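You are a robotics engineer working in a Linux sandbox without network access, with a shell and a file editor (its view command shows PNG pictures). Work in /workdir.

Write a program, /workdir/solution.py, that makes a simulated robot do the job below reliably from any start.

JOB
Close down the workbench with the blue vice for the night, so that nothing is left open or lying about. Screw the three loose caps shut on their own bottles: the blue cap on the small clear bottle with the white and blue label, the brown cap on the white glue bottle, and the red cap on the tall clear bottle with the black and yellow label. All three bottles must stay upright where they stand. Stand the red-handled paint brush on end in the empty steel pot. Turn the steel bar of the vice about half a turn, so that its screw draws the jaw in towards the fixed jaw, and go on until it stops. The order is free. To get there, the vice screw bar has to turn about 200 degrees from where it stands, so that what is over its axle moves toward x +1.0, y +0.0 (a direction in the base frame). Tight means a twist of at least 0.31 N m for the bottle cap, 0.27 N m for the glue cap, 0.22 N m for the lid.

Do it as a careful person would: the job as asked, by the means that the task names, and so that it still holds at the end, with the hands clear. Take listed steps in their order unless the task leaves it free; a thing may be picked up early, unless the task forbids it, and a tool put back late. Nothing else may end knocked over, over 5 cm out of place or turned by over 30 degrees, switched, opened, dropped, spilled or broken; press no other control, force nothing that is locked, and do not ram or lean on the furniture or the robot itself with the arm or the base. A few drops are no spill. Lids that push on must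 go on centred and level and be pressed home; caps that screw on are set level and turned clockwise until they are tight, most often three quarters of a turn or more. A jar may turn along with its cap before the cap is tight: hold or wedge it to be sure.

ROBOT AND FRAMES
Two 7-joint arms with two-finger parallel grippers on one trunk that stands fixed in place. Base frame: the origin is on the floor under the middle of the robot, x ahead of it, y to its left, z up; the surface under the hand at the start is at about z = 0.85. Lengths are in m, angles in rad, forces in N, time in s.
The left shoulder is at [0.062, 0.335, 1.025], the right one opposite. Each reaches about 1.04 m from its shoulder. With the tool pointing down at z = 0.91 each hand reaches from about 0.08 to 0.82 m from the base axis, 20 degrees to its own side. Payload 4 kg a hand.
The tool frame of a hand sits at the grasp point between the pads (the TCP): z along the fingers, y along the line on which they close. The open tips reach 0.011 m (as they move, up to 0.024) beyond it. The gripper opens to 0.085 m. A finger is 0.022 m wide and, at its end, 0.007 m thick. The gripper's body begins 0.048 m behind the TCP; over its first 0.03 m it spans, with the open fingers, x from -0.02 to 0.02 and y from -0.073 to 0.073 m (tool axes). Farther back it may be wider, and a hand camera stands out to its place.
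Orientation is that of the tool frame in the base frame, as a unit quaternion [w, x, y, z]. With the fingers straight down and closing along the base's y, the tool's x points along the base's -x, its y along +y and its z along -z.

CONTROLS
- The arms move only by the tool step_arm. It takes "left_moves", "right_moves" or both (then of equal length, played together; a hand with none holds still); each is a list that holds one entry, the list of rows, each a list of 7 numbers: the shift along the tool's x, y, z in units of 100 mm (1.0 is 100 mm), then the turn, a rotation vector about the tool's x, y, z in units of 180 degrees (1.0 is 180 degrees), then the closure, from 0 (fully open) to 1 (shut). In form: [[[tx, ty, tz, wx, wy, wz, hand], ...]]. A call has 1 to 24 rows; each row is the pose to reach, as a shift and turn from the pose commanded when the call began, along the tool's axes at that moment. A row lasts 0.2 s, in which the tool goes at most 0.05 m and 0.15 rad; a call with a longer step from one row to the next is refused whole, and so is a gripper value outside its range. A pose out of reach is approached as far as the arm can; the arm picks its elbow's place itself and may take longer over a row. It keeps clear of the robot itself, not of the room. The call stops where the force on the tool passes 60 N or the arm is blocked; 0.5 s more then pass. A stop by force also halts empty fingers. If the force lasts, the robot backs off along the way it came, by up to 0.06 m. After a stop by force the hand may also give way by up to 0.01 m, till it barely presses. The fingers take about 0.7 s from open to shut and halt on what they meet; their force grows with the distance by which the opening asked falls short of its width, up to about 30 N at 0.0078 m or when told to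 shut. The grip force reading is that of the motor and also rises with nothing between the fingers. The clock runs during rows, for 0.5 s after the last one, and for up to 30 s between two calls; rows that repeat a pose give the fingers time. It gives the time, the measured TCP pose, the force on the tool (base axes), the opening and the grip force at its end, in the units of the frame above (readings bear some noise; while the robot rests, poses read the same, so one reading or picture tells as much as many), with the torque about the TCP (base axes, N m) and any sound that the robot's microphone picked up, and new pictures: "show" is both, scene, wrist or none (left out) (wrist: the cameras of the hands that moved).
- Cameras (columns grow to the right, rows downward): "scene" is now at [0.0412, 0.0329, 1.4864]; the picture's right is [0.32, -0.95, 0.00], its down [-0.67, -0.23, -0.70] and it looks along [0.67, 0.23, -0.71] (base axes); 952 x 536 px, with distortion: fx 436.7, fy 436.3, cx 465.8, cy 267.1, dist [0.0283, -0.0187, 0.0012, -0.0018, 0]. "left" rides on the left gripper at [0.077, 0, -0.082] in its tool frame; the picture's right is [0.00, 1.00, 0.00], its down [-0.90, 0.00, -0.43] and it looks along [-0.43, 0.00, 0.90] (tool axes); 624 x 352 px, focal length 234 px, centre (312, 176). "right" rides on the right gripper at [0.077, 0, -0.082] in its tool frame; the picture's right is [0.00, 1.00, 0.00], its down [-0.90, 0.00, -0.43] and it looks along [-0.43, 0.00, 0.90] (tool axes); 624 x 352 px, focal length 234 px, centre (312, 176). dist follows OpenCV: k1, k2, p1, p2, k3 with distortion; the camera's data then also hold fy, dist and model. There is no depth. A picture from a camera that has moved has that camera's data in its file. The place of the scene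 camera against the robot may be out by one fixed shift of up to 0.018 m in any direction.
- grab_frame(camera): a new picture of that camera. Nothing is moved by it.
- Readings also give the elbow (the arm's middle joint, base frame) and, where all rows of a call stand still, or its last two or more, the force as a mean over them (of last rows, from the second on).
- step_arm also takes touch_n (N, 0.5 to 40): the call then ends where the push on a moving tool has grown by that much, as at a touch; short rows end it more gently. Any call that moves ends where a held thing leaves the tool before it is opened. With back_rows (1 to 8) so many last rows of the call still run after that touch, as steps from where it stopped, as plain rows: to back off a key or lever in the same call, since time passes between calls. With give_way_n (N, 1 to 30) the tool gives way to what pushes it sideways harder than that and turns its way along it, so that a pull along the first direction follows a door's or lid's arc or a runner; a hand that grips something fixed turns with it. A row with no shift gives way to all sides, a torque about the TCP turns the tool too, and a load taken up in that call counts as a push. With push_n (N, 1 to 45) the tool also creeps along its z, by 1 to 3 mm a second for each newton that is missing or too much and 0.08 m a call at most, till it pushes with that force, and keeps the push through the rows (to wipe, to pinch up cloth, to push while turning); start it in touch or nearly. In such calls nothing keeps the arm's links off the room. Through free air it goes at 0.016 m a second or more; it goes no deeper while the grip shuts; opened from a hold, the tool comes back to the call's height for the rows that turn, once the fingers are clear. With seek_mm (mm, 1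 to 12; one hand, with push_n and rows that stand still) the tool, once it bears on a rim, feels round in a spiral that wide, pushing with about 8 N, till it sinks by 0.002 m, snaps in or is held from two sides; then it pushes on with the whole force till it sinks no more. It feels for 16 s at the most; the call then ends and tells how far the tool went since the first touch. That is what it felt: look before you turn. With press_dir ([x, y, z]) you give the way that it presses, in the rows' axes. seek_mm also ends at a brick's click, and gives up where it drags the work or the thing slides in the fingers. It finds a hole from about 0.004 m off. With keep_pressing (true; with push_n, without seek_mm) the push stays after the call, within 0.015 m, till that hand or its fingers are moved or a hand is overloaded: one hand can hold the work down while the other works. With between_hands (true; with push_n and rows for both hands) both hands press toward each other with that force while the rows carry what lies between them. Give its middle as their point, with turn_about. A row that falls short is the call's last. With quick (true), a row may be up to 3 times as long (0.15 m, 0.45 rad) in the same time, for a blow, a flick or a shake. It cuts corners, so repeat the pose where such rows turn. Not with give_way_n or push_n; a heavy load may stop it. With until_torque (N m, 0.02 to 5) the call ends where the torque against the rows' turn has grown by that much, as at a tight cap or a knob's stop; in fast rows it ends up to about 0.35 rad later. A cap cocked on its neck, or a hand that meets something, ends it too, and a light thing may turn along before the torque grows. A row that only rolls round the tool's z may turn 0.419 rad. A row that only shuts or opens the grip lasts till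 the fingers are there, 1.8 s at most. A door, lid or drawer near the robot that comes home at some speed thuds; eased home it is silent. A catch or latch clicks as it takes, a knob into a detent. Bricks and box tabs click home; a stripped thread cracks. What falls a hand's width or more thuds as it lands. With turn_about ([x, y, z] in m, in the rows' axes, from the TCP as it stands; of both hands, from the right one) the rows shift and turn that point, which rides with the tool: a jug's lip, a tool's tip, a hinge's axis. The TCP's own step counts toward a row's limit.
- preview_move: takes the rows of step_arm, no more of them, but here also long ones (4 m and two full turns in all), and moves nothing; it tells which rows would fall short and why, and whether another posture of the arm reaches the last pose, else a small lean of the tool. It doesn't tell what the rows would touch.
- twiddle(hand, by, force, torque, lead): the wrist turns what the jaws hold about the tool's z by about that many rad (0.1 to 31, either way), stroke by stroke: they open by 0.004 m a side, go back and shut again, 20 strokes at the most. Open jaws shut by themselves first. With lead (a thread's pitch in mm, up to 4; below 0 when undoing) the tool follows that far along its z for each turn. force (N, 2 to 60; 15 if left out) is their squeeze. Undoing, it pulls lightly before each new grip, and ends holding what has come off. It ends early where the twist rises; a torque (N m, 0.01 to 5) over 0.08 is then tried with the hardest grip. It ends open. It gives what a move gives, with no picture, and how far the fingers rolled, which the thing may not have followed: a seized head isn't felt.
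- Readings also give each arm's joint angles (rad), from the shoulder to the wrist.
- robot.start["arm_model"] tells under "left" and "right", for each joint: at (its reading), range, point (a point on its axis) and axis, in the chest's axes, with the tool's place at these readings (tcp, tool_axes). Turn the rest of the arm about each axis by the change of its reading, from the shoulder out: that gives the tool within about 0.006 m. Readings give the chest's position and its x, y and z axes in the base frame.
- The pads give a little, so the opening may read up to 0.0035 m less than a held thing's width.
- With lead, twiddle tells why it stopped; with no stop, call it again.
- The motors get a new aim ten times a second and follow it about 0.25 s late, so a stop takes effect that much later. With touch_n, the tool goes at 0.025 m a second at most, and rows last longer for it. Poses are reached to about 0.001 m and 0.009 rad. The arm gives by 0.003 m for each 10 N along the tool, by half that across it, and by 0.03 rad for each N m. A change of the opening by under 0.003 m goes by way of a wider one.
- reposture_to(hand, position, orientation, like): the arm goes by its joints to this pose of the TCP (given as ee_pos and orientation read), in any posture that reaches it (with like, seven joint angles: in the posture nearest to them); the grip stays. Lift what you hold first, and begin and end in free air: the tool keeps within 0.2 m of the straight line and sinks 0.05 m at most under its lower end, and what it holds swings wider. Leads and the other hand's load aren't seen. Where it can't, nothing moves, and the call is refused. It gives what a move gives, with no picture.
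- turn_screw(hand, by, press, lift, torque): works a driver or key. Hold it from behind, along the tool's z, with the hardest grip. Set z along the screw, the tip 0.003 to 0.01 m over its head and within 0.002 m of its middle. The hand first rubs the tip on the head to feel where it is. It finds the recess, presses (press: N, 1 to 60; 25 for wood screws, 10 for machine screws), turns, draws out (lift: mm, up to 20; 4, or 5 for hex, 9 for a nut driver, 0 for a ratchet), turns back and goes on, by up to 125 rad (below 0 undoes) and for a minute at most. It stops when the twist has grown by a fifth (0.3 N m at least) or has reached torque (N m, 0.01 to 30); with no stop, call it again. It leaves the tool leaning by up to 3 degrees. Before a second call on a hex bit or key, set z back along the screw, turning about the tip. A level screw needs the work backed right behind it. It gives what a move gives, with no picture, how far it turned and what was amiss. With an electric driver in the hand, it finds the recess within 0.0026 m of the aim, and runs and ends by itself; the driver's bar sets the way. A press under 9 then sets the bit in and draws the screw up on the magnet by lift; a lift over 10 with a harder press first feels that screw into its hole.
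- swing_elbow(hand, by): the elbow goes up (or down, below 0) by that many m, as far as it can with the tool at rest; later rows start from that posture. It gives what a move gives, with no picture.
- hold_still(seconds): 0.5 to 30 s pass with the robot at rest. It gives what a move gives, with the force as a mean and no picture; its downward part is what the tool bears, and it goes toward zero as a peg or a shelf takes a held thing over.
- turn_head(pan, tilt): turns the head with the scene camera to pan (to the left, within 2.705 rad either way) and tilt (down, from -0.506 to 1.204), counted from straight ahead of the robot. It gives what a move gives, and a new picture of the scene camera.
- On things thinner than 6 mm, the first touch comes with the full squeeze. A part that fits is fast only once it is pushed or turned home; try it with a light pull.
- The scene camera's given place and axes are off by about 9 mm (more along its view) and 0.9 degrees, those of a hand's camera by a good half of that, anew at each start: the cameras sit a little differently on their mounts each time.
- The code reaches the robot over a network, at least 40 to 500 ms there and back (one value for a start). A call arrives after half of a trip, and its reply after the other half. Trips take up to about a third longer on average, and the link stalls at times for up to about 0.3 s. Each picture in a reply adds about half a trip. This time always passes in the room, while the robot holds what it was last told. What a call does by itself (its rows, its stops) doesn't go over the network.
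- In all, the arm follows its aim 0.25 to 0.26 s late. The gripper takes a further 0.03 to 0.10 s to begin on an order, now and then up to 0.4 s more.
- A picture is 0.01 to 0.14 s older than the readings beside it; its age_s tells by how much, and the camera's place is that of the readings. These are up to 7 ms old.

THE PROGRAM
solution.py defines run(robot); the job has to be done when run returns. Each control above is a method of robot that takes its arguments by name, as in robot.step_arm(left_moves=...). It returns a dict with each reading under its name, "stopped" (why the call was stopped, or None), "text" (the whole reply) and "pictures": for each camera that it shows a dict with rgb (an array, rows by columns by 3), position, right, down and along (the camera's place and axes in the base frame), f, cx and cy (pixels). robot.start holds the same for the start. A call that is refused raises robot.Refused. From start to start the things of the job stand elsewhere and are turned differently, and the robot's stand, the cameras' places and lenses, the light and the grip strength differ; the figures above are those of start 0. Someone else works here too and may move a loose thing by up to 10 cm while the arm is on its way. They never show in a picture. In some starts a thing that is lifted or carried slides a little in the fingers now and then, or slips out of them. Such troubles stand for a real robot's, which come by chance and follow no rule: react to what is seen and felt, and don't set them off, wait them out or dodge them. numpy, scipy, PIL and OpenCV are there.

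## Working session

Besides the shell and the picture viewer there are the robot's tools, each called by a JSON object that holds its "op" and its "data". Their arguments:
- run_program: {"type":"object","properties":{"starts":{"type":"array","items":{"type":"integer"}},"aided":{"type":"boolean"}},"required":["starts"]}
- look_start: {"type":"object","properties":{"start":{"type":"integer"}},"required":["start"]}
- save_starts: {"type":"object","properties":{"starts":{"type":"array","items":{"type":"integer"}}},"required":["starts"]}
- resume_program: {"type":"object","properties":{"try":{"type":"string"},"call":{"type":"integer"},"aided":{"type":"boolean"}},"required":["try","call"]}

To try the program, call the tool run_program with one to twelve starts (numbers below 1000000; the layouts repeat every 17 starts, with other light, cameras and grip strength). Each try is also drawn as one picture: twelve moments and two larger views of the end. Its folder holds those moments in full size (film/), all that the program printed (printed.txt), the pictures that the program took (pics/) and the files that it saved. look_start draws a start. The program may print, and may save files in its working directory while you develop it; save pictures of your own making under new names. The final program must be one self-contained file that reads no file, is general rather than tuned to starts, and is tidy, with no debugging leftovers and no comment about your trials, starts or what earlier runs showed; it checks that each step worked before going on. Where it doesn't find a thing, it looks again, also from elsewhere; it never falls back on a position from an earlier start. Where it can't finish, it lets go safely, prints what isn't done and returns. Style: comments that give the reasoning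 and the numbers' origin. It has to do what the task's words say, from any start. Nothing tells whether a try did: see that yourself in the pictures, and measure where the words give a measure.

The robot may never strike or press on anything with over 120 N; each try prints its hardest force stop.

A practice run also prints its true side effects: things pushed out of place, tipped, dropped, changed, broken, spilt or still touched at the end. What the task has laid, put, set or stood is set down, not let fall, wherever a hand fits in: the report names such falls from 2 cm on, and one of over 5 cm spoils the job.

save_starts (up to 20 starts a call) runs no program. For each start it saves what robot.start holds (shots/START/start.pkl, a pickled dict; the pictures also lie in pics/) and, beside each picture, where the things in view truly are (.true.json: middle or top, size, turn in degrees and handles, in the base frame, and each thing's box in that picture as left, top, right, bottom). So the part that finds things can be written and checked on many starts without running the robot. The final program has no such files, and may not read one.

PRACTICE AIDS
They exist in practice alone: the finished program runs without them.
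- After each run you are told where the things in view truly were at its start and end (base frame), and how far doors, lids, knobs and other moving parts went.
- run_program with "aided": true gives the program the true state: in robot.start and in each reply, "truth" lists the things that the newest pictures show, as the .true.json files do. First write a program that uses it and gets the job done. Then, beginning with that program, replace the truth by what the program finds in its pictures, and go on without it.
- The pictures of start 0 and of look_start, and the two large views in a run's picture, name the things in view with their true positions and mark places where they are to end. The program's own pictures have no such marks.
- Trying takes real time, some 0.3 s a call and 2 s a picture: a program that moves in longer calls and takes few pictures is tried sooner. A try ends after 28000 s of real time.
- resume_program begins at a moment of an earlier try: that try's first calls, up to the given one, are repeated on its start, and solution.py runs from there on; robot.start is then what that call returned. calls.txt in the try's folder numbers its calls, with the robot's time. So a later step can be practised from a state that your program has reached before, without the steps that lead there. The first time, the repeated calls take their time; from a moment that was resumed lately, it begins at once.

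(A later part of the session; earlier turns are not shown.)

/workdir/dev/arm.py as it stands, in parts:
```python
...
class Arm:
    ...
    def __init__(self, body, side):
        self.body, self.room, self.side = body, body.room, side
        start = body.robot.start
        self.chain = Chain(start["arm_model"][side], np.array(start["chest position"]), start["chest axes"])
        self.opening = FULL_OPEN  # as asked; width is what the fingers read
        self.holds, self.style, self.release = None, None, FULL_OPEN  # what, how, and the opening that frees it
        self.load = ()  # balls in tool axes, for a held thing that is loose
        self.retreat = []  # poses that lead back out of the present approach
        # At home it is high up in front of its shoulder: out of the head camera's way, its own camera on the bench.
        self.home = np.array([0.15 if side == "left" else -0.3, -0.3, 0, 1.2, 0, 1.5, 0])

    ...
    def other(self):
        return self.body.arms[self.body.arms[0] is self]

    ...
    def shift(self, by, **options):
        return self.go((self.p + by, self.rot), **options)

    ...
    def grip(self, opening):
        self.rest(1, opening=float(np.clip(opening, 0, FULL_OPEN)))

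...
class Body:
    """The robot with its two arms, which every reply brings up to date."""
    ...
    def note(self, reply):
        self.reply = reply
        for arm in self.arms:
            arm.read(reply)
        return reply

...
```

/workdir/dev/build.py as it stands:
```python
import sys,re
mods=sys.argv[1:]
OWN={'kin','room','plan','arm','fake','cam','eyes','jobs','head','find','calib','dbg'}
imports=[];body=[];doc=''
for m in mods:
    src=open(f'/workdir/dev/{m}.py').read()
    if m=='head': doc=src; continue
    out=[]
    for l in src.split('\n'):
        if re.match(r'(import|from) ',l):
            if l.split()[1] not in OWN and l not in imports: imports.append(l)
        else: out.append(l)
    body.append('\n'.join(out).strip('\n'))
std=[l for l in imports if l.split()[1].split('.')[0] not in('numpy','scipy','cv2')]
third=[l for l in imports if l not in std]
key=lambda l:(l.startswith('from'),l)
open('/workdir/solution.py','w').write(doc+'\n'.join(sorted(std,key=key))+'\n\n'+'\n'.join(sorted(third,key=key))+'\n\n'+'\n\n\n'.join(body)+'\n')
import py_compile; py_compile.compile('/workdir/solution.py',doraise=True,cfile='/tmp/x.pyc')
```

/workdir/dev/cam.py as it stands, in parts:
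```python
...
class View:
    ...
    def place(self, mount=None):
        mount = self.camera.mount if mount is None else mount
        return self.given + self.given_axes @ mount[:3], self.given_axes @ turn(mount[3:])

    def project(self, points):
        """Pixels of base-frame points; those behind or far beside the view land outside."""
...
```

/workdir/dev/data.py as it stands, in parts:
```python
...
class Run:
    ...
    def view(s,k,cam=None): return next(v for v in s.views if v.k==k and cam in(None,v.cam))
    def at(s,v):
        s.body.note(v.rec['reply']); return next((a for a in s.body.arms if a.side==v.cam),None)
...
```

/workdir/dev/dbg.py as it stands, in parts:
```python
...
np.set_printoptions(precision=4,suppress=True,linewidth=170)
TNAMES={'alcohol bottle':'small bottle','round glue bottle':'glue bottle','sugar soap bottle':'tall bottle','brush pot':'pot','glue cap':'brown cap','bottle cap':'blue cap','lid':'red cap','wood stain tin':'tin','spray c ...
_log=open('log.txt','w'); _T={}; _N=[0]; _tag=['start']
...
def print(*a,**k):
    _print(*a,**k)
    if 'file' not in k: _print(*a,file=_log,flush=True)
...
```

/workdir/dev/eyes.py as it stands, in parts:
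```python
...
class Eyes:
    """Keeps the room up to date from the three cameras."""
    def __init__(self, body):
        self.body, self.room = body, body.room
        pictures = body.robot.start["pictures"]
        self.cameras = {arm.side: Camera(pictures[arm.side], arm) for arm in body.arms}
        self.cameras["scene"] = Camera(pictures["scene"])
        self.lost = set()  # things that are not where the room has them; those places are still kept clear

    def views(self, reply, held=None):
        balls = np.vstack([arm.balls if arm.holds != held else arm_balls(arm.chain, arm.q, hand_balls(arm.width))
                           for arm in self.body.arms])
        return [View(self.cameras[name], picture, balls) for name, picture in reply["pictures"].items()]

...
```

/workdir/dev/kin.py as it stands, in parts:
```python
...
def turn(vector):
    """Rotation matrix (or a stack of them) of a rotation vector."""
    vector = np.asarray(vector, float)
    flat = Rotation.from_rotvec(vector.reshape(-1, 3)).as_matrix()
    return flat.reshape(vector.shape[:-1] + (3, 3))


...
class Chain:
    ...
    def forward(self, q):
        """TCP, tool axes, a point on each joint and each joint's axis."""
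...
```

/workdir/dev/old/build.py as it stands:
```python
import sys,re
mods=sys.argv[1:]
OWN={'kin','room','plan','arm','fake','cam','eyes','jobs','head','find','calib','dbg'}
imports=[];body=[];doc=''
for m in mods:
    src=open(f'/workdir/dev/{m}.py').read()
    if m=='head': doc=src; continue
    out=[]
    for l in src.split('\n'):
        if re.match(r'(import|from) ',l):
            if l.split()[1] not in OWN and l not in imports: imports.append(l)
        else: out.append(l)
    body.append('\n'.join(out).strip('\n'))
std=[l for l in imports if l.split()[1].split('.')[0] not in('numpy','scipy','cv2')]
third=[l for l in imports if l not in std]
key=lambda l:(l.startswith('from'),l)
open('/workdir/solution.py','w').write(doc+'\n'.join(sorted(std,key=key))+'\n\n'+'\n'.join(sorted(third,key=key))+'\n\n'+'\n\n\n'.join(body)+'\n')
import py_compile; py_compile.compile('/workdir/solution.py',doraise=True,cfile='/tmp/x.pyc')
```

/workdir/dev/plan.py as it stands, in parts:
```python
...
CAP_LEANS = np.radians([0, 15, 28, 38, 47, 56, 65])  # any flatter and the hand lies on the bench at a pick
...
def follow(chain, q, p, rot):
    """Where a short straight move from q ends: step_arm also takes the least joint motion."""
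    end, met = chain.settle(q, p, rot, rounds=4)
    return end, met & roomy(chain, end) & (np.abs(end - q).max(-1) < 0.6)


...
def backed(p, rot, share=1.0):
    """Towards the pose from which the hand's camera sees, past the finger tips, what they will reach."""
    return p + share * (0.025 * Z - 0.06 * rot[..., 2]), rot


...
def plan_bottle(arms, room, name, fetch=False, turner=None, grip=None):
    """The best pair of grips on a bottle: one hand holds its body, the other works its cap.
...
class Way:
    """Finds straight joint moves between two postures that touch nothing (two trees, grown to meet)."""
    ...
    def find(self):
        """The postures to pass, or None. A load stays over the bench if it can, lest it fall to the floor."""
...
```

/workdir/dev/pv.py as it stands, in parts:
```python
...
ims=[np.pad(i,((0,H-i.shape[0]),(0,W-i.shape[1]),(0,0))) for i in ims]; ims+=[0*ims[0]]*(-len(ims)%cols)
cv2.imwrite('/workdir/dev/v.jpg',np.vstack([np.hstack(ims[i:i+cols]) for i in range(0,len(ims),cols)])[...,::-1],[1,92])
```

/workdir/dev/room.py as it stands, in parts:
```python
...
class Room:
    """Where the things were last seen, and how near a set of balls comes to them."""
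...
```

```bash
cd /workdir/runs; grep -v "confirm spray\|confirm tin\|  look_at" 013_start19/log.txt | cut -c1-190 | head -130
```

```text
  tour [] t=47.4 real=49 v10 9
  calibrate (1747, np.float64(0.00029582881679351275)) [array([ -6.5,   2.6, -11.9,   3.7,  -1.3,   0.6]), array([ 5.1,  2.8,  4.1, -5.7, -4. , -1.9]), array([-11.6,  -9.8,   0.9,  -7.2,  12
      hunt spray can 11v s=0.60 True err [-1.5 -2.4]
      hunt tin 11v s=0.46 True err [-0.4 -1.8]
      hunt tall bottle 11v s=0.28 True err [-1.  -0.7]
      hunt small bottle 11v s=0.37 True err [-0.6 -0.4]
      hunt glue bottle 11v s=0.31 True err [-0.3 -0.8]
      hunt pot 11v s=0.61 True err [-0.6 -0.9]
      hunt brush 11v s=0.42 True err [  0.1   0.3 -10.8]
      hunt red cap 11v s=0.67/0.51 True err [-0.3 -0.6]
      hunt blue cap 11v s=0.67/0.55 True err [-0.3 -0.8]
      hunt brown cap 11v s=0.60/0.39 True err [-0.7 -0.9]
  survey [] t=47.4 real=78 v10 None
  glance [] t=47.4 real=19 v13 None
      confirm brown cap 1v s=0.66 True err [ 0.1 -1.9]
  pinpoint ['brown cap'] t=89.0 real=2 v14 left [0.4032 0.1535 0.956 ] w 0.0484 True
      confirm brown cap 1v s=0.59 True err [ 0.6 -2.4]
  pinpoint ['brown cap'] t=92.5 real=1 v15 left [0.4086 0.1352 0.9041] w 0.0484 True
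  fetch_cap ['brown cap'] t=102.0 real=30 v15 left [0.4037 0.1496 0.9553] w 0.0295 None
  ready_cap ['glue bottle'] t=102.0 real=38 v15 sc 9.0 turn left yaw -61 lean 28 roll -180 stroke 90 gap 22 | hold yaw 71 lean 76 roll 0 h 0.066 in 0.016 gap 32
      confirm glue bottle 1v s=0.42 True err [-0.  -1.3]
  pinpoint ['glue bottle'] t=105.2 real=1 v16 left [0.2516 0.3209 1.0893] w 0.0295 True
      confirm glue bottle 1v s=0.46 True err [-0.5 -1.1]
  pinpoint ['glue bottle'] t=117.3 real=1 v17 right [0.2439 0.2153 0.9347] w 0.0853 True
  hold_bottle ['glue bottle'] t=129.7 real=36 v17 right [0.2668 0.2853 0.9174] w 0.0504 None
      confirm glue bottle 1v s=0.34 True err [ 0.2 -0.8]
      in_hand ['0.42'] [0. 0. 0.] err (array([-2.3, -0.2,  1.1]), 0)
  held_cap [] t=129.7 real=1 v19 left [0.2517 0.3206 1.0892] w 0.0295 [0.0071 0.     0.0281]
    stop: 142.5 stopped in row 9 (left hand): the force on the tool changed by as much as was asked; the commanded pose now li [array([-0.4, -0.1,  0.2]), array([-0.5, -0.2, -0.6])]
  seat_cap ['glue bottle'] t=142.5 real=21 v19 left [0.2668 0.2956 0.9969] w 0.0295 [0.27   0.2896 0.9688]
[0.00][0.01][0.02][0.03][0.02][0.05][0.04][0.03][0.04][-0.00][0.11][0.19][0.30][0.39][0.43][0.52]  screw_cap ['glue bottle'] t=174.8 real=53 v19 None
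      score 0.62
  capped ['glue bottle'] t=180.5 real=4 v22 True
Done: closing the glue bottle.
      confirm glue bottle 3v s=0.17 False err [ 0.2 -0.8]
      hunt glue bottle 3v s=0.17 False err [ 0.2 -0.8]
  glance [] t=194.9 real=5 v25 None
      confirm blue cap 1v s=0.75 True err [-1.6 -1. ]
  pinpoint ['blue cap'] t=209.1 real=2 v26 left [0.5033 0.1196 0.9604] w 0.0481 True
      confirm blue cap 1v s=0.78 True err [-1.1 -0.8]
  pinpoint ['blue cap'] t=212.7 real=1 v27 left [0.501  0.1197 0.905 ] w 0.0481 True
  !fetch_cap: the blue cap has slipped out of the fingers
  !ready_cap: the blue cap has slipped out of the fingers
While closing the small bottle: the blue cap has slipped out of the fingers.
      confirm glue bottle 3v s=0.18 False err [-1.3 -0.6]
      hunt glue bottle 3v s=0.18 False err [-1.3 -0.6]
  glance [] t=227.7 real=4 v30 None
      score 0.15
  capped ['small bottle'] t=227.7 real=4 v33 False
      hunt blue cap 3v s=0.62/0.59 True err [56.2 32. ]
      confirm blue cap 1v s=0.79 True err [-0.8  0.5] lie [0. 0. 1.] true tilt 180
  pinpoint ['blue cap'] t=245.1 real=2 v37 left [0.5592 0.1517 0.9601] w 0.0475 True
      confirm blue cap 1v s=0.80 True err [-1.  1.] lie [0. 0. 1.] true tilt 180
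  pinpoint ['blue cap'] t=248.6 real=1 v38 left [0.5567 0.1535 0.9061] w 0.0475 True
  fetch_cap ['blue cap'] t=258.2 real=26 v38 left [0.5591 0.1551 0.9625] w 0.0292 None
  ready_cap ['small bottle'] t=258.2 real=33 v38 sc 8.8 turn left yaw -101 lean 0 roll 0 stroke 80 gap 27 | hold yaw 33 lean 87 roll 0 h 0.078 in 0.016 gap 22
      confirm small bottle 1v s=0.44 True err [0.2 0.1]
  pinpoint ['small bottle'] t=263.3 real=1 v39 left [0.5027 0.2477 1.1135] w 0.0292 True
      confirm small bottle 1v s=0.48 True err [-1.6 -1.4]
  pinpoint ['small bottle'] t=277.6 real=1 v40 right [0.4343 0.203  0.9316] w 0.0852 True
  hold_bottle ['small bottle'] t=287.6 real=38 v40 right [0.4984 0.246  0.9286] w 0.0572 None
      confirm small bottle 1v s=0.44 True err [-0.1  0.1]
      in_hand ['0.69'] [0. 0. 0.] err (array([-1.9, -0.4,  1.1]), 180)
  held_cap [] t=287.6 real=2 v42 left [0.5027 0.2478 1.1136] w 0.0292 [0.     0.     0.0257]
    stop: 300.1 stopped in row 5 (left hand): the force on the tool changed by as much as was asked; the commanded pose now li [array([0. , 0.1, 0.2]), array([ 0.5, -0.1,  0.2])]
    text: 317.5 the left tool went since the first touch: [-0.0001, -0.0003, 0.0]
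  !seat_cap: the blue cap did not go over the neck
While closing the small bottle: the blue cap did not go over the neck.
    stop: 348.8 stopped in row 5 (left hand): the force on the tool changed by as much as was asked; the commanded pose now li [array([-0.4, -0.4, -0.2]), array([ 0.7, -0.1, -0.1])]
  lower [] t=348.8 real=16 v42 left [0.419  0.1497 0.8745] w 0.0292 -0.001209787515031202
  lay_cap [] t=358.4 real=33 v42 left [0.3871 0.2794 1.3945] w 0.048 None
      confirm blue cap 3v s=0.60 True err [-84.4 -97.4] lie [0. 0. 1.] true tilt 180
      confirm glue bottle 3v s=0.17 False err [-1.  -0.6]
      hunt glue bottle 3v s=0.17 False err [-1.  -0.6]
  glance [] t=358.4 real=5 v45 None
      confirm blue cap 1v s=0.79 True err [-1.4 -0.9] lie [0. 0. 1.] true tilt 180
  pinpoint ['blue cap'] t=372.8 real=1 v46 left [0.4173 0.1484 0.9601] w 0.048 True
      confirm blue cap 1v s=0.80 True err [-1.6 -0.7] lie [0. 0. 1.] true tilt 180
  pinpoint ['blue cap'] t=376.3 real=1 v47 left [0.4163 0.1473 0.9068] w 0.048 True
  fetch_cap ['blue cap'] t=385.9 real=28 v47 left [0.4136 0.1487 0.9609] w 0.0289 None
  ready_cap ['small bottle'] t=385.9 real=37 v47 sc 9.0 turn left yaw 69 lean 0 roll 0 stroke 90 gap 27 | hold yaw 23 lean 87 roll 0 h 0.078 in 0.016 gap 22
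      confirm small bottle 1v s=0.47 True err [-0.6 -1.1]
  pinpoint ['small bottle'] t=390.6 real=1 v48 left [0.503  0.249  1.1138] w 0.0289 True
      confirm small bottle 1v s=0.37 True err [ 1.7 -0.1]
  pinpoint ['small bottle'] t=405.4 real=1 v49 right [0.4269 0.2161 0.9326] w 0.0855 True
  hold_bottle ['small bottle'] t=418.8 real=46 v49 right [0.5014 0.248  0.9281] w 0.0569 None
      confirm small bottle 1v s=0.46 True err [-0.6 -1.4]
      in_hand ['0.49'] [0. 0. 0.] err (array([-1.5,  0.3,  1.2]), 179)
  held_cap [] t=418.8 real=1 v51 left [0.5028 0.2485 1.1135] w 0.0289 [0.     0.     0.0257]
    stop: 430.9 stopped in row 4 (left hand): the force on the tool changed by as much as was asked; the commanded pose now li [array([0.2, 0.1, 0.6]), array([-0.1, -0.5,  0.5])]
    text: 448.3 the left tool went since the first touch: [-0.0002, 0.0002, 0.0]
  !seat_cap: the blue cap did not go over the neck
While closing the small bottle: the blue cap did not go over the neck.
    stop: 481.7 stopped in row 4 (left hand): the force on the tool changed by as much as was asked; the commanded pose now li [array([ 0. , -0.7,  0.4]), array([ 0.5, -0.7,  0.3])]
  lower [] t=481.7 real=13 v51 left [0.4194 0.1501 0.875 ] w 0.0289 -0.0007097875150312571
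  lay_cap [] t=492.2 real=28 v51 left [0.3868 0.2793 1.3942] w 0.0483 None
      confirm blue cap 3v s=0.62 True err [-84.1 -98.7] lie [0. 0. 1.] true tilt 179
      confirm glue bottle 3v s=0.18 False err [-1.  -0.3]
      hunt glue bottle 3v s=0.18 False err [-1.  -0.3]
  glance [] t=492.2 real=4 v54 None
      confirm blue cap 1v s=0.79 True err [-2.6  0.1] lie [0. 0. 1.] true tilt 180
  pinpoint ['blue cap'] t=506.0 real=1 v55 left [0.4375 0.1524 0.9608] w 0.0483 True
      confirm blue cap 1v s=0.80 True err [-2.4  0.1] lie [0. 0. 1.] true tilt 180
  pinpoint ['blue cap'] t=509.6 real=1 v56 left [0.4244 0.151  0.9058] w 0.0483 True
  fetch_cap ['blue cap'] t=518.1 real=23 v56 left [0.4365 0.1521 0.9611] w 0.029 None
  ready_cap ['small bottle'] t=518.1 real=31 v56 sc 8.7 turn left yaw -111 lean 15 roll -180 stroke 70 gap 19 | hold yaw 33 lean 76 roll 0 h 0.078 in 0.016 gap 29
      confirm small bottle 1v s=0.49 True err [-0.8 -1.9]
  pinpoint ['small bottle'] t=522.5 real=1 v57 left [0.51   0.2664 1.114 ] w 0.029 True
      confirm small bottle 1v s=0.48 True err [ 0.9 -0.4]
  pinpoint ['small bottle'] t=533.9 real=1 v58 right [0.4355 0.2052 0.948 ] w 0.0852 True
  hold_bottle ['small bottle'] t=546.4 real=31 v58 right [0.5005 0.2472 0.9289] w 0.0573 None
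      confirm small bottle 1v s=0.49 True err [-0.6 -2.4]
      in_hand ['0.49'] [0. 0. 0.] err (array([-2.8, -0.2,  0.5]), 180)
  held_cap [] t=546.4 real=1 v60 left [0.5102 0.266  1.114 ] w 0.029 [0.0035 0.     0.0278]
    stop: 558.5 stopped in row 5 (left hand): the force on the tool changed by as much as was asked; the commanded pose now li [array([-0.7,  0. ,  0.6]), array([0.3, 0.1, 0.1])]
    text: 575.9 the left tool went since the first touch: [-0.0002, 0.0, 0.0]
  !seat_cap: the blue cap did not go over the neck
While closing the small bottle: the blue cap did not go over the neck.
    stop: 609.2 stopped in row 4 (left hand): the force on the tool changed by as much as was asked; the commanded pose now li [array([ 0.1, -0.2,  0.7]), array([ 0.2,  0. , -0.5])]
  lower [] t=609.2 real=14 v60 left [0.4222 0.1467 0.8776] w 0.029 -0.0001489055927225147
  lay_cap [] t=615.5 real=31 v60 left [0.3877 0.2794 1.3945] w 0.048 None
      confirm blue cap 3v s=0.61 True err [ -88.1 -117.4] lie [0. 0. 1.] true tilt 180
      confirm glue bottle 3v s=0.17 False err [-1.  -0.6]
      hunt glue bottle 3v s=0.17 False err [-1.  -0.6]
  glance [] t=615.5 real=4 v63 None
      confirm blue cap 1v s=0.79 True err [-1.1 -0.7] lie [0. 0. 1.] true tilt 180
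  pinpoint ['blue cap'] t=628.7 real=1 v64 left [0.4212 0.1474 0.96  ] w 0.048 True
      confirm blue cap 1v s=0.80 True err [-1.4 -0.4] lie [0. 0. 1.] true tilt 180
  pinpoint ['blue cap'] t=633.2 real=1 v65 left [0.4196 0.1475 0.9054] w 0.048 True
  fetch_cap ['blue cap'] t=640.9 real=23 v65 left [0.4173 0.1489 0.9614] w 0.0292 None
```

```bash
cd /workdir/dev; cat > ld.py <<'E'
"""Loader for vNNN.pkl of debug runs."""
import pickle,glob
from eyes import *
from types import SimpleNamespace as NS
TNAMES={'alcohol bottle':'small bottle','round glue bottle':'glue bottle','sugar soap bottle':'tall bottle','brush pot':'pot','glue cap':'brown cap','bottle cap':'blue cap','lid':'red cap','wood stain tin':'tin','spray can':'spray can','paint brush':'brush','vice screw bar':'vice'}
START=pickle.load(open('/workdir/shots/100/start.pkl','rb'))
class Refused(Exception): pass
def rundir(prefix): return sorted(glob.glob(f'/workdir/runs/{prefix}*'))[0]
def records(prefix): return sorted(glob.glob(rundir(prefix)+'/v*.pkl'))
def load(prefix,k):
    d=rundir(prefix); r=pickle.load(open(f'{d}/v{k:03d}.pkl','rb')); r0=pickle.load(open(f'{d}/v000.pkl','rb'))
    start=dict(r0['reply']); start.setdefault('arm_model',START['arm_model']); start['pictures']=r0['pictures']
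    room=Room(); body=Body(NS(start=start,Refused=Refused),room); eyes=Eyes(body); body.note(r['reply'])
    room.at,room.lie,room.unknown=dict(r['at']),dict(r['lie']),False
    for n,(m,w) in r['cams'].items(): eyes.cameras[n].mount,eyes.cameras[n].wood=m,w
    for a,h,s,l in zip(body.arms,r['holds'],r['styles'],r['loads']): a.holds,a.style,a.load=h,s,l
    truth={}
    for t in r['truth'] or []:
        n=TNAMES.get(t['name'])
        if n and not (n=='red cap' and t['size'][0]>.05): truth[n]=t
    return NS(room=room,body=body,eyes=eyes,arms=body.arms,truth=truth,tag=r['tag'],rec=r,views=lambda held=None:eyes.views(r,held))
def crop(view,point,half=0.035,size=200):
    px=view.project(np.asarray(point)[None])[0]; d=np.linalg.norm(view.place()[0]-point); r=half/d*view.focal[0]
    M=np.array([[size/2/r,0,size/2-px[0]*size/2/r],[0,size/2/r,size/2-px[1]*size/2/r]])
    return cv2.warpAffine(view.rgb,M,(size,size),flags=cv2.INTER_CUBIC)
def sheet(ims,cols,path='/workdir/dev/v.jpg'):
    ims=list(ims); ims+=[0*ims[0]]*(-len(ims)%cols)
    cv2.imwrite(path,np.vstack([np.hstack(ims[i:i+cols]) for i in range(0,len(ims),cols)])[...,::-1],[1,92])
def label(im,text):
    im=np.ascontiguousarray(im); cv2.putText(im,text,(3,12),0,.42,(0,255,0)); return im
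E
cat > t_i.py <<'E'
from ld import *
ims=[]
for k in (26,27,34,35,36,37,38,46,47,55,56,64,65,14,15):
    s=load('013_start19',k); n='blue cap' if k>20 else 'brown cap'
    for v in s.views():
        t=s.truth.get(n)
        if t: ims.append(label(crop(v,np.array(t['centre'])),f"{k} tilt {t['tilt']}"))
for k in (14,15,26,27,38,39,46,47):
    s=load('013_start22',k); n=s.tag.split(' ',1)[1]
    for v in s.views():
        t=s.truth.get(n)
        if t: ims.append(label(crop(v,np.array(t['centre'])),f"{k} tilt {t['tilt']}"))
sheet(ims,8)
E
OMP_NUM_THREADS=1 python3 t_i.py
```

```text
(no output)
```

View /workdir/dev/v.jpg

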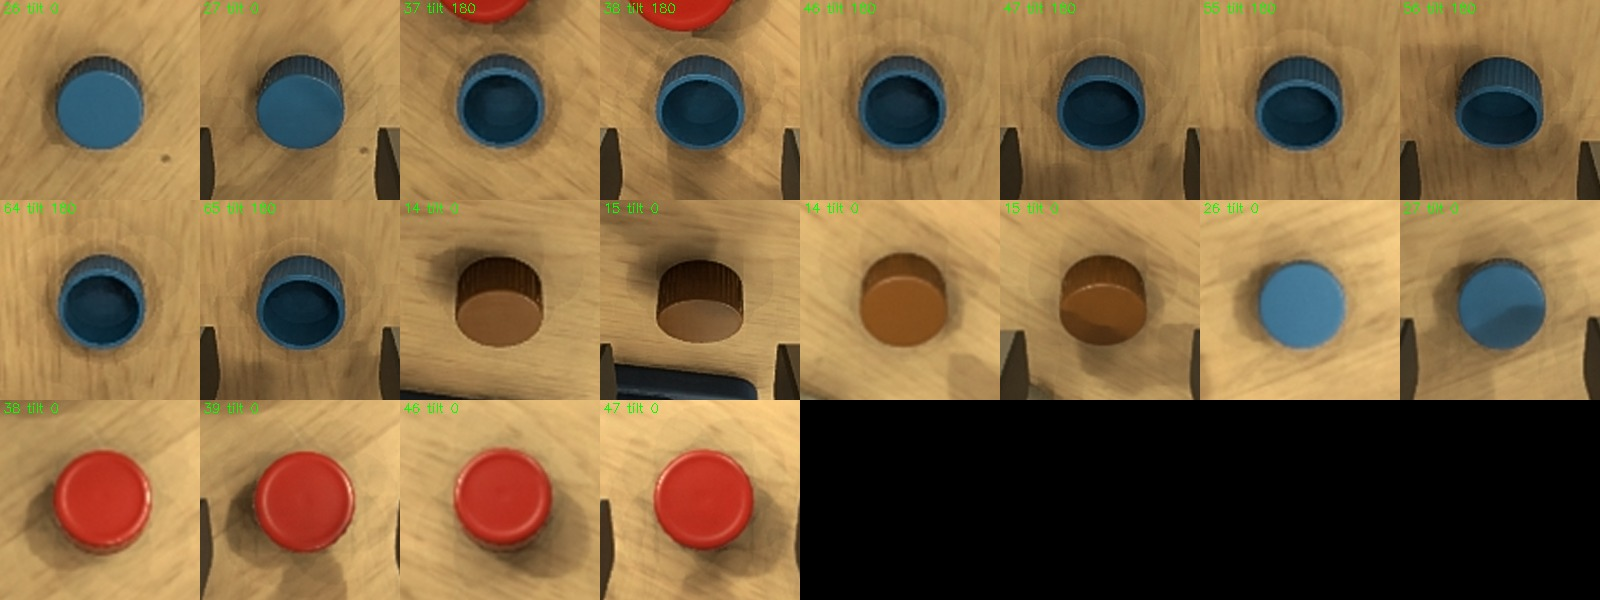

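```bash
cd /workdir/runs; awk '$2>=340 && $2<=384 || $2>=420 && $2<=443 || $2>=476 && $2<=492 || $2>=686 && $2<=713' 013_start22/calls.txt | tr '\n' ';'; cd ../dev; cat > t_s.py <<'E'
from ld import *
np.set_printoptions(precision=3,suppress=True,linewidth=170)
s=load('013_start22',52); arm=s.arms[0]; room=s.room
print(arm.q, s.arms[1].q, arm.chain.limit.T)
p,rot=backed(*( (arm.p-0.35*(0.025*Z-0.06*arm.rot[:,2])),arm.rot))
arm.q=follow(arm.chain,arm.q,p,rot)[0]; arm.p=p; arm.width=.034; del room.at['red cap']; arm.load=[(0,0,.02,.02)]
pl=plan_bottle(s.arms,room,'tall bottle',turner=arm,grip=(CAP_LEANS[3],0.0))
print('from',arm.q,arm.p); print('goal',pl.turn.end)
w=Way(arm.chain,room,arm.q,pl.turn.end,arm.hand,arm.other.balls).find()
a=arm.q
for q in w:
    print(q,arm.chain.forward(q)[0])
    P=arm.chain.forward(a+np.linspace(0,1,11)[:,None]*(q-a))[0]; print(P); a=q
for k in (42,75,76):
    s=load('013_start22',k); print(k,s.arms[0].q,s.arms[1].q)
E
OMP_NUM_THREADS=1 python3 t_s.py
```

```text
169 340.1 s step_arm;170 341.5 s step_arm;171 343.0 s step_arm;172 346.0 s reposture_to;173 348.0 s reposture_to;174 348.2 s grab_frame;175 348.7 s grab_frame;176 349.1 s grab_frame;177 350.3 s step_arm;178 355.1 s reposture_to;179 360.1 s reposture_to;180 365.7 s reposture_to;181 368.2 s reposture_to;182 370.2 s reposture_to;183 373.6 s reposture_to;184 377.6 s step_arm;185 378.6 s step_arm;186 379.6 s step_arm;187 380.5 s step_arm;188 381.6 s step_arm;189 383.2 s step_arm;206 420.3 s step_arm;207 421.8 s step_arm;208 423.9 s reposture_to;209 427.1 s reposture_to;210 431.2 s reposture_to;211 432.9 s reposture_to;212 436.8 s step_arm;213 437.8 s step_arm;214 438.8 s step_arm;215 439.8 s step_arm;216 440.8 s step_arm;217 442.5 s step_arm;231 477.1 s step_arm;232 478.7 s step_arm;233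 480.8 s reposture_to;234 484.6 s reposture_to;235 488.5 s step_arm;236 489.5 s step_arm;237 491.2 s step_arm;324 686.7 s step_arm;325 688.2 s step_arm;326 690.9 s reposture_to;327 693.0 s reposture_to;328 696.8 s reposture_to;329 701.0 s reposture_to;330 701.3 s grab_frame;331 701.7 s grab_frame;332 702.2 s grab_frame;333 703.4 s step_arm;334 712.3 s reposture_to;335 712.6 s grab_frame;[-0.157  0.248 -0.023  2.468  1.613 -0.543 -0.735] [-0.298 -0.302 -0.002  1.203  0.003  1.499 -0.002] [[-3.054 -2.199 -3.054  0.035 -3.054 -2.042 -3.054]
 [ 3.054  2.199  3.054  2.531  3.054  2.042  3.054]]
from [-0.212  0.074  0.019  2.42   1.993 -0.65  -1.096] [0.399 0.233 0.95 ]
goal [ 0.218  0.861 -0.     0.239  0.419  1.515 -0.629]
[ 0.081  0.059  0.067  2.217  2.113 -0.29  -0.966] [0.52  0.247 1.013]
[[0.399 0.233 0.95 ]
 [0.41  0.237 0.952]
 [0.422 0.241 0.955]
 [0.433 0.243 0.959]
 [0.445 0.246 0.964]
 [0.457 0.248 0.97 ]
 [0.47  0.249 0.977]
 [0.482 0.249 0.984]
 [0.495 0.249 0.993]
 [0.507 0.248 1.003]
 [0.52  0.247 1.013]]
[ 0.218  0.861 -0.     0.239  0.419  1.515 -0.629] [0.812 0.29  1.197]
[[0.52  0.247 1.013]
 [0.628 0.277 1.086]
 [0.71  0.312 1.157]
 [0.765 0.349 1.218]
 [0.8   0.381 1.261]
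 [0.819 0.404 1.284]
 [0.828 0.414 1.287]
 [0.83  0.408 1.274]
 [0.829 0.384 1.25 ]
 [0.824 0.343 1.223]
 [0.812 0.29  1.197]]
42 [ 0.215  0.869 -0.044  0.222  0.463  1.527 -0.632] [-0.257 -0.302  0.023  1.204  0.017  1.497 -0.012]
75 [ 0.218  0.871 -0.019  0.215  0.44   1.532 -0.627] [-0.298 -0.302 -0.002  1.203  0.003  1.499 -0.002]
76 [ 0.218  0.869 -0.019  0.223  0.44   1.527 -0.628] [ 0.777  1.143 -0.028  1.075  2.669  0.66   0.396]
```

```bash
cd /workdir/dev; cat > e7.py <<'E'
import pickle
from arm import *
def run(robot):
    np.set_printoptions(precision=3,suppress=True,linewidth=170)
    if 'arm_model' not in robot.start:
        print('no arm model', list(robot.start)); robot.start['arm_model']=pickle.load(open('/workdir/shots/100/start.pkl','rb'))['arm_model']
    body=Body(robot,Room()); arm=body.arms[0]
    def go(goal,like=True):
        p,rot=arm.chain.forward(goal)[:2]
        quat=np.roll(Rotation.from_matrix(rot).as_quat(),1)
        try:
            r=body.note(robot.reposture_to(hand='left',position=p.tolist(),orientation=quat.tolist(),**({'like':goal.tolist()} if like else {})))
            print('ok ',goal,'->',arm.q,arm.p,r['time_s'],r['stopped']); return True
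        except robot.Refused as e:
            print('REF',goal,p,e); return False
    G=np.array([0.218,0.861,0,0.239,0.419,1.515,-0.629]); A=arm.q.copy(); print(A,arm.p)
    for s in (1,.9,.8,.75,.7,.6,.5):
        if go(A+s*(G-A)): break
    for _ in range(4):
        B=arm.q.copy()
        if np.abs(B-G).max()<.1: break
        for s in (1,.9,.75,.6,.5,.35,.25,.15):
            if go(B+s*(G-B)): break
    go(G)
    for g in (A+.5*(G-A),G,A+.75*(G-A),G,A,A+.5*(G-A),G): go(g)
E
python3 build.py kin room plan arm e7
```

```text
(no output)
```

{"op": "resume_program", "data": {"try": "013_start22", "call": 233}}

```text
start 22: the program ran to its end; ended at 520 s after 35 calls; force stops 0; side effects: white spirit/cap is still touched; picture: runs/014_start22/film.png
truly, at the start (base frame, m): alcohol bottle middle [0.702, 0.417, 0.924], turned 120.0 degrees; round glue bottle middle [0.555, 0.351, 0.914], turned 122.0 degrees; sugar soap bottle middle [0.853, 0.314, 0.971], turned -146.0 degrees; paint brush middle [0.566, 0.116, 0.856], turned 7.0 degrees; brush pot middle [0.723, 0.014, 0.89], turned -14.0 degrees; vice screw bar middle [0.43, -0.099, 0.896], turned to 200.0 degrees (shut 0.0, open 200.0); vice jaw middle [0.43, -0.024, 0.92], slid to 0.0033 (shut 0.0, open 0.08); wood stain tin middle [0.5, 0.475, 0.909], turned -10.0 degrees; glue cap middle [0.56, 0.263, 0.858], turned -90.0 degrees
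truly, at the end (base frame, m): alcohol bottle middle [0.702, 0.418, 0.924], turned 119.0 degrees; round glue bottle middle [0.556, 0.351, 0.914], turned 121.0 degrees; sugar soap bottle middle [0.853, 0.314, 0.971], turned -146.0 degrees; paint brush middle [0.566, 0.116, 0.856], turned 7.0 degrees; brush pot middle [0.723, 0.014, 0.89], turned -14.0 degrees; foam model stand middle [1.614, -1.413, 0.943], turned -90.0 degrees; vice screw bar middle [0.43, -0.099, 0.896], turned to 200.0 degrees (shut 0.0, open 200.0); lid middle [0.816, 0.293, 1.18], turned -143.0 degrees; bottle cap middle [0.702, 0.418, 0.994], turned 6.0 degrees; lid middle [0.8, 0.495, 1.023], turned -10.0 degrees; spray can middle [0.8, 0.495, 0.939], turned -10.0 degrees; glue cap middle [0.556, 0.351, 0.974], turned 143.0 degrees; plywood former middle [0.99, 0.188, 0.853], turned 0.0 degrees; resin cup middle [1.05, 0.45, 0.88], turned -90.0 degrees; measuring cup middle [1.12, 0.36, 0.88], turned -90.0 degrees
truly, parts that move: vice screw bar turns from 0 (shut) to 200 (open) degrees: 200 at the start, 200 to 200 on the way, 200 at the end; vice jaw slides from 0 (shut) to 80 (open) mm: 3.3 at the start, 3.3 to 3.3 on the way, 3.3 at the end
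0.     0.239  0.419  1.515 -0.629] [0.812 0.291 1.197] it found no way there; nothing moved
REF [ 0.195  0.793 -0.008  0.407  0.573  1.365 -0.668] [0.822 0.342 1.218] it found no way there; nothing moved
REF [ 0.161  0.692 -0.02   0.659  0.805  1.139 -0.726] [0.828 0.4   1.253] it found no way there; nothing moved
REF [ 0.127  0.59  -0.032  0.911  1.037  0.914 -0.785] [0.829 0.428 1.281] it found no way there; nothing moved
REF [ 0.105  0.522 -0.04   1.079  1.191  0.763 -0.824] [0.826 0.428 1.29 ] it found no way there; nothing moved
REF [ 0.07   0.42  -0.051  1.33   1.423  0.538 -0.882] [0.811 0.404 1.279] it found no way there; nothing moved
REF [ 0.048  0.352 -0.059  1.498  1.577  0.388 -0.921] [0.791 0.375 1.252] it found no way there; nothing moved
ok  [ 0.025  0.285 -0.067  1.666  1.731  0.237 -0.96 ] -> [ 0.019  0.286 -0.075  1.663  1.709  0.237 -0.93 ] [0.757 0.342 1.21 ] 487.4 None
REF [ 0.218  0.861  0.     0.239  0.419  1.515 -0.629] [0.812 0.291 1.197] it found no way there; nothing moved
REF [ 0.198  0.803 -0.007  0.381  0.548  1.387 -0.659] [0.821 0.334 1.215] it found no way there; nothing moved
ok  [ 0.168  0.717 -0.019  0.595  0.742  1.196 -0.704] -> [ 0.173  0.724 -0.009  0.578  0.733  1.208 -0.695] [0.828 0.387 1.243] 493.6 None
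ok  [ 0.218  0.861  0.     0.239  0.419  1.515 -0.629] -> [ 0.215  0.867 -0.035  0.225  0.452  1.525 -0.627] [0.812 0.29  1.197] 495.7 None
ok  [ 0.218  0.861  0.     0.239  0.419  1.515 -0.629] -> [ 0.215  0.867 -0.035  0.225  0.452  1.525 -0.627] [0.812 0.291 1.198] 496.8 None
ok  [ 0.1    0.461 -0.027  1.227  1.277  0.625 -0.81 ] -> [ 0.131  0.461  0.019  1.225  1.244  0.616 -0.792] [0.818 0.412 1.282] 501.4 None
ok  [ 0.218  0.861  0.     0.239  0.419  1.515 -0.629] -> [ 0.218  0.871 -0.01   0.218  0.429  1.529 -0.63 ] [0.812 0.29  1.197] 506.1 None
ok  [ 0.159  0.661 -0.013  0.733  0.848  1.07  -0.72 ] -> [ 0.157  0.661 -0.023  0.733  0.855  1.072 -0.728] [0.83  0.405 1.259] 508.4 None
ok  [ 0.218  0.861  0.     0.239  0.419  1.515 -0.629] -> [ 0.216  0.852 -0.016  0.265  0.436  1.497 -0.637] [0.812 0.291 1.197] 510.6 None
REF [-0.017  0.061 -0.054  2.215  2.135 -0.265 -0.991] [0.521 0.244 1.014] it found no way there; nothing moved
ok  [ 0.1    0.461 -0.027  1.227  1.277  0.625 -0.81 ] -> [ 0.117  0.459  0.005  1.23   1.258  0.609 -0.803] [0.818 0.412 1.281] 515.6 None
ok  [ 0.218  0.861  0.     0.239  0.419  1.515 -0.629] -> [ 0.218  0.867 -0.01   0.225  0.431  1.524 -0.625] [0.812 0.29  1.198] 520.1 None
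```

```bash
cd /workdir; cat runs/014_start22/printed.txt | cut -c1-170; ls runs; head -c 300 solution.py
```

```text
[-0.017  0.061 -0.054  2.215  2.135 -0.265 -0.991] [0.521 0.244 1.015]
REF [ 0.218  0.861  0.     0.239  0.419  1.515 -0.629] [0.812 0.291 1.197] it found no way there; nothing moved
REF [ 0.195  0.781 -0.005  0.437  0.591  1.337 -0.665] [0.823 0.347 1.221] it found no way there; nothing moved
REF [ 0.171  0.701 -0.011  0.634  0.762  1.159 -0.701] [0.828 0.39  1.247] it found no way there; nothing moved
REF [ 0.159  0.661 -0.013  0.733  0.848  1.07  -0.72 ] [0.829 0.405 1.259] it found no way there; nothing moved
REF [ 0.147  0.621 -0.016  0.832  0.934  0.981 -0.738] [0.829 0.416 1.27 ] it found no way there; nothing moved
REF [ 0.124  0.541 -0.022  1.029  1.105  0.803 -0.774] [0.827 0.423 1.283] it found no way there; nothing moved
REF [ 0.1    0.461 -0.027  1.227  1.277  0.625 -0.81 ] [0.818 0.412 1.281] it found no way there; nothing moved
REF [ 0.218  0.861  0.     0.239  0.419  1.515 -0.629] [0.812 0.291 1.197] it found no way there; nothing moved
REF [ 0.195  0.781 -0.005  0.437  0.591  1.337 -0.665] [0.823 0.347 1.221] it found no way there; nothing moved
REF [ 0.159  0.661 -0.013  0.733  0.848  1.07  -0.72 ] [0.829 0.405 1.259] it found no way there; nothing moved
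REF [ 0.124  0.541 -0.022  1.029  1.105  0.803 -0.774] [0.827 0.423 1.283] it found no way there; nothing moved
REF [ 0.1    0.461 -0.027  1.227  1.277  0.625 -0.81 ] [0.818 0.412 1.281] it found no way there; nothing moved
REF [ 0.065  0.341 -0.035  1.523  1.534  0.358 -0.864] [0.785 0.369 1.241] it found no way there; nothing moved
REF [ 0.042  0.261 -0.041  1.721  1.706  0.18  -0.9  ] [0.741 0.331 1.19 ] it found no way there; nothing moved
ok  [ 0.018  0.181 -0.046  1.919  1.878  0.002 -0.937] -> [-0.009  0.183 -0.079  1.918  1.963  0.012 -1.018] [0.673 0.292 1.124] 483.8 None
REF [ 0.218  0.861  0.     0.239  0.419  1.515 -0.629] [0.812 0.291 1.197] it found no way there; nothing moved
REF [ 0.195  0.793 -0.008  0.407  0.573  1.365 -0.668] [0.822 0.342 1.218] it found no way there; nothing moved
REF [ 0.161  0.692 -0.02   0.659  0.805  1.139 -0.726] [0.828 0.4   1.253] it found no way there; nothing moved
REF [ 0.127  0.59  -0.032  0.911  1.037  0.914 -0.785] [0.829 0.428 1.281] it found no way there; nothing moved
REF [ 0.105  0.522 -0.04   1.079  1.191  0.763 -0.824] [0.826 0.428 1.29 ] it found no way there; nothing moved
REF [ 0.07   0.42  -0.051  1.33   1.423  0.538 -0.882] [0.811 0.404 1.279] it found no way there; nothing moved
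REF [ 0.048  0.352 -0.059  1.498  1.577  0.388 -0.921] [0.791 0.375 1.252] it found no way there; nothing moved
ok  [ 0.025  0.285 -0.067  1.666  1.731  0.237 -0.96 ] -> [ 0.019  0.286 -0.075  1.663  1.709  0.237 -0.93 ] [0.757 0.342 1.21 ] 487.4 None
REF [ 0.218  0.861  0.     0.239  0.419  1.515 -0.629] [0.812 0.291 1.197] it found no way there; nothing moved
REF [ 0.198  0.803 -0.007  0.381  0.548  1.387 -0.659] [0.821 0.334 1.215] it found no way there; nothing moved
ok  [ 0.168  0.717 -0.019  0.595  0.742  1.196 -0.704] -> [ 0.173  0.724 -0.009  0.578  0.733  1.208 -0.695] [0.828 0.387 1.243] 493.6 None
ok  [ 0.218  0.861  0.     0.239  0.419  1.515 -0.629] -> [ 0.215  0.867 -0.035  0.225  0.452  1.525 -0.627] [0.812 0.29  1.197] 495.7 None
ok  [ 0.218  0.861  0.     0.239  0.419  1.515 -0.629] -> [ 0.215  0.867 -0.035  0.225  0.452  1.525 -0.627] [0.812 0.291 1.198] 496.8 None
ok  [ 0.1    0.461 -0.027  1.227  1.277  0.625 -0.81 ] -> [ 0.131  0.461  0.019  1.225  1.244  0.616 -0.792] [0.818 0.412 1.282] 501.4 None
ok  [ 0.218  0.861  0.     0.239  0.419  1.515 -0.629] -> [ 0.218  0.871 -0.01   0.218  0.429  1.529 -0.63 ] [0.812 0.29  1.197] 506.1 None
ok  [ 0.159  0.661 -0.013  0.733  0.848  1.07  -0.72 ] -> [ 0.157  0.661 -0.023  0.733  0.855  1.072 -0.728] [0.83  0.405 1.259] 508.4 None
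ok  [ 0.218  0.861  0.     0.239  0.419  1.515 -0.629] -> [ 0.216  0.852 -0.016  0.265  0.436  1.497 -0.637] [0.812 0.291 1.197] 510.6 None
REF [-0.017  0.061 -0.054  2.215  2.135 -0.265 -0.991] [0.521 0.244 1.014] it found no way there; nothing moved
ok  [ 0.1    0.461 -0.027  1.227  1.277  0.625 -0.81 ] -> [ 0.117  0.459  0.005  1.23   1.258  0.609 -0.803] [0.818 0.412 1.281] 515.6 None
ok  [ 0.218  0.861  0.     0.239  0.419  1.515 -0.629] -> [ 0.218  0.867 -0.01   0.225  0.431  1.524 -0.625] [0.812 0.29  1.198] 520.1 None
002_start0
003_start0
004_start0
005_start0
006_start0
007_start0
008_start0
009_start0
010_start0
011_start1
011_start15
011_start16
011_start4
011_start8
013_start19
013_start22
014_start22
import pickle
from collections import namedtuple
from copy import copy
from itertools import product
from types import SimpleNamespace as Plan

import numpy as np
from scipy.sparse.csgraph import dijkstra
from scipy.spatial.transform import Rotation

X, Y, Z = np.eye(3)


def turn(vector):
    """Ro
```

```bash
cd /workdir/dev; cat > e7.py <<'E'
import pickle
from arm import *
def run(robot):
    np.set_printoptions(precision=2,suppress=True,linewidth=170)
    body=Body(robot,Room()); arm=body.arms[0]; arm.opening=0.0
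    def go(goal,tag,like=True):
        p,rot=arm.chain.forward(goal)[:2]
        quat=np.roll(Rotation.from_matrix(rot).as_quat(),1)
        try:
            r=body.note(robot.reposture_to(hand='left',position=p.tolist(),orientation=quat.tolist(),**({'like':goal.tolist()} if like else {})))
            print('ok ',tag,arm.q,r['time_s'],r['stopped']); return True
        except robot.Refused as e:
            print('REF',tag); return False
    G=np.array([0.218,0.861,0,0.239,0.419,1.515,-0.629]); A=arm.q.copy()
    if go(A+.25*(G-A),'.25 nolike',False): go(A,'back')
    if go(A+.2*(G-A),'.2'): go(A,'back')
    # put the cap down where it came from
    P=np.array([-0.212,0.074,0.019,2.42,1.993,-0.65,-1.096])
    go(P,'to pick')
    arm.go((arm.p-0.068*Z,arm.rot)); arm.go((arm.p-0.02*Z,arm.rot),touch_n=4); arm.grip(.055); arm.shift(.07*Z)
    go(A,'A empty')
    for s in (1,.5,.25):
        if go(A+s*(G-A),f'empty {s}'): go(A,'back')
E
python3 build.py kin room plan arm e7
```

```text
(no output)
```

{"op": "resume_program", "data": {"try": "013_start22", "call": 233}}

```text
start 22: the program ran to its end; ended at 526 s after 15 calls; force stops 0; side effects: none; picture: runs/015_start22/film.png
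truly, at the start (base frame, m): alcohol bottle middle [0.702, 0.417, 0.924], turned 120.0 degrees; round glue bottle middle [0.555, 0.351, 0.914], turned 122.0 degrees; sugar soap bottle middle [0.853, 0.314, 0.971], turned -146.0 degrees; paint brush middle [0.566, 0.116, 0.856], turned 7.0 degrees; brush pot middle [0.723, 0.014, 0.89], turned -14.0 degrees; vice screw bar middle [0.43, -0.099, 0.896], turned to 200.0 degrees (shut 0.0, open 200.0); vice jaw middle [0.43, -0.024, 0.92], slid to 0.0033 (shut 0.0, open 0.08); wood stain tin middle [0.5, 0.475, 0.909], turned -10.0 degrees; glue cap middle [0.56, 0.263, 0.858], turned -90.0 degrees
truly, at the end (base frame, m): alcohol bottle middle [0.702, 0.418, 0.924], turned 119.0 degrees; round glue bottle middle [0.556, 0.351, 0.914], turned 121.0 degrees; sugar soap bottle middle [0.853, 0.314, 0.971], turned -146.0 degrees; paint brush middle [0.566, 0.116, 0.856], turned 7.0 degrees; brush pot middle [0.723, 0.014, 0.89], turned -14.0 degrees; foam model stand middle [1.614, -1.413, 0.943], turned -90.0 degrees; vice screw bar middle [0.43, -0.099, 0.896], turned to 200.0 degrees (shut 0.0, open 200.0); lid middle [0.434, 0.255, 0.861], turned 160.0 degrees; bottle cap middle [0.702, 0.418, 0.994], turned 6.0 degrees; wood stain tin middle [0.5, 0.475, 0.909], turned -10.0 degrees; vice jaw middle [0.43, -0.024, 0.92], slid to 0.0033 (shut 0.0, open 0.08); left side bench drawer middle [0.728, 0.205, 0.711], slid to 0.0 (shut 0.0, open 0.385); lid middle [0.8, 0.495, 1.023], turned -10.0 degrees; spray can middle [0.8, 0.495, 0.939], turned -10.0 degrees
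truly, parts that move: vice screw bar turns from 0 (shut) to 200 (open) degrees: 200 at the start, 200 to 200 on the way, 200 at the end; vice jaw slides from 0 (shut) to 80 (open) mm: 3.3 at the start, 3.3 to 3.3 on the way, 3.3 at the end; left side bench drawer slides from 0 (shut) to 385 (open) mm: 0 at the start, 0 to 0 on the way, 0 at the end
REF .25 nolike
ok  .2 [ 0.04  0.22 -0.04  1.82  1.83  0.09 -0.96] 479.9 None
ok  back [ 0.09  0.06  0.06  2.22  2.12 -0.27 -0.98] 482.0 None
ok  to pick [-0.19  0.07  0.04  2.42  2.   -0.65 -1.11] 484.1 None
ok  A empty [-0.07  0.06 -0.11  2.21  2.16 -0.27 -1.01] 500.2 None
ok  empty 1 [ 0.21  0.86 -0.07  0.24  0.48  1.52 -0.64] 507.1 None
ok  back [ 0.09  0.06  0.06  2.22  2.12 -0.27 -0.97] 513.9 None
ok  empty 0.5 [ 0.09  0.46 -0.04  1.23  1.28  0.63 -0.81] 517.5 None
ok  back [ 0.1   0.06  0.07  2.22  2.13 -0.27 -0.98] 521.1 None
ok  empty 0.25 [ 0.06  0.26 -0.02  1.72  1.68  0.18 -0.88] 523.3 None
ok  back [ 0.1   0.06  0.06  2.23  2.1  -0.26 -0.96] 525.7 None
```

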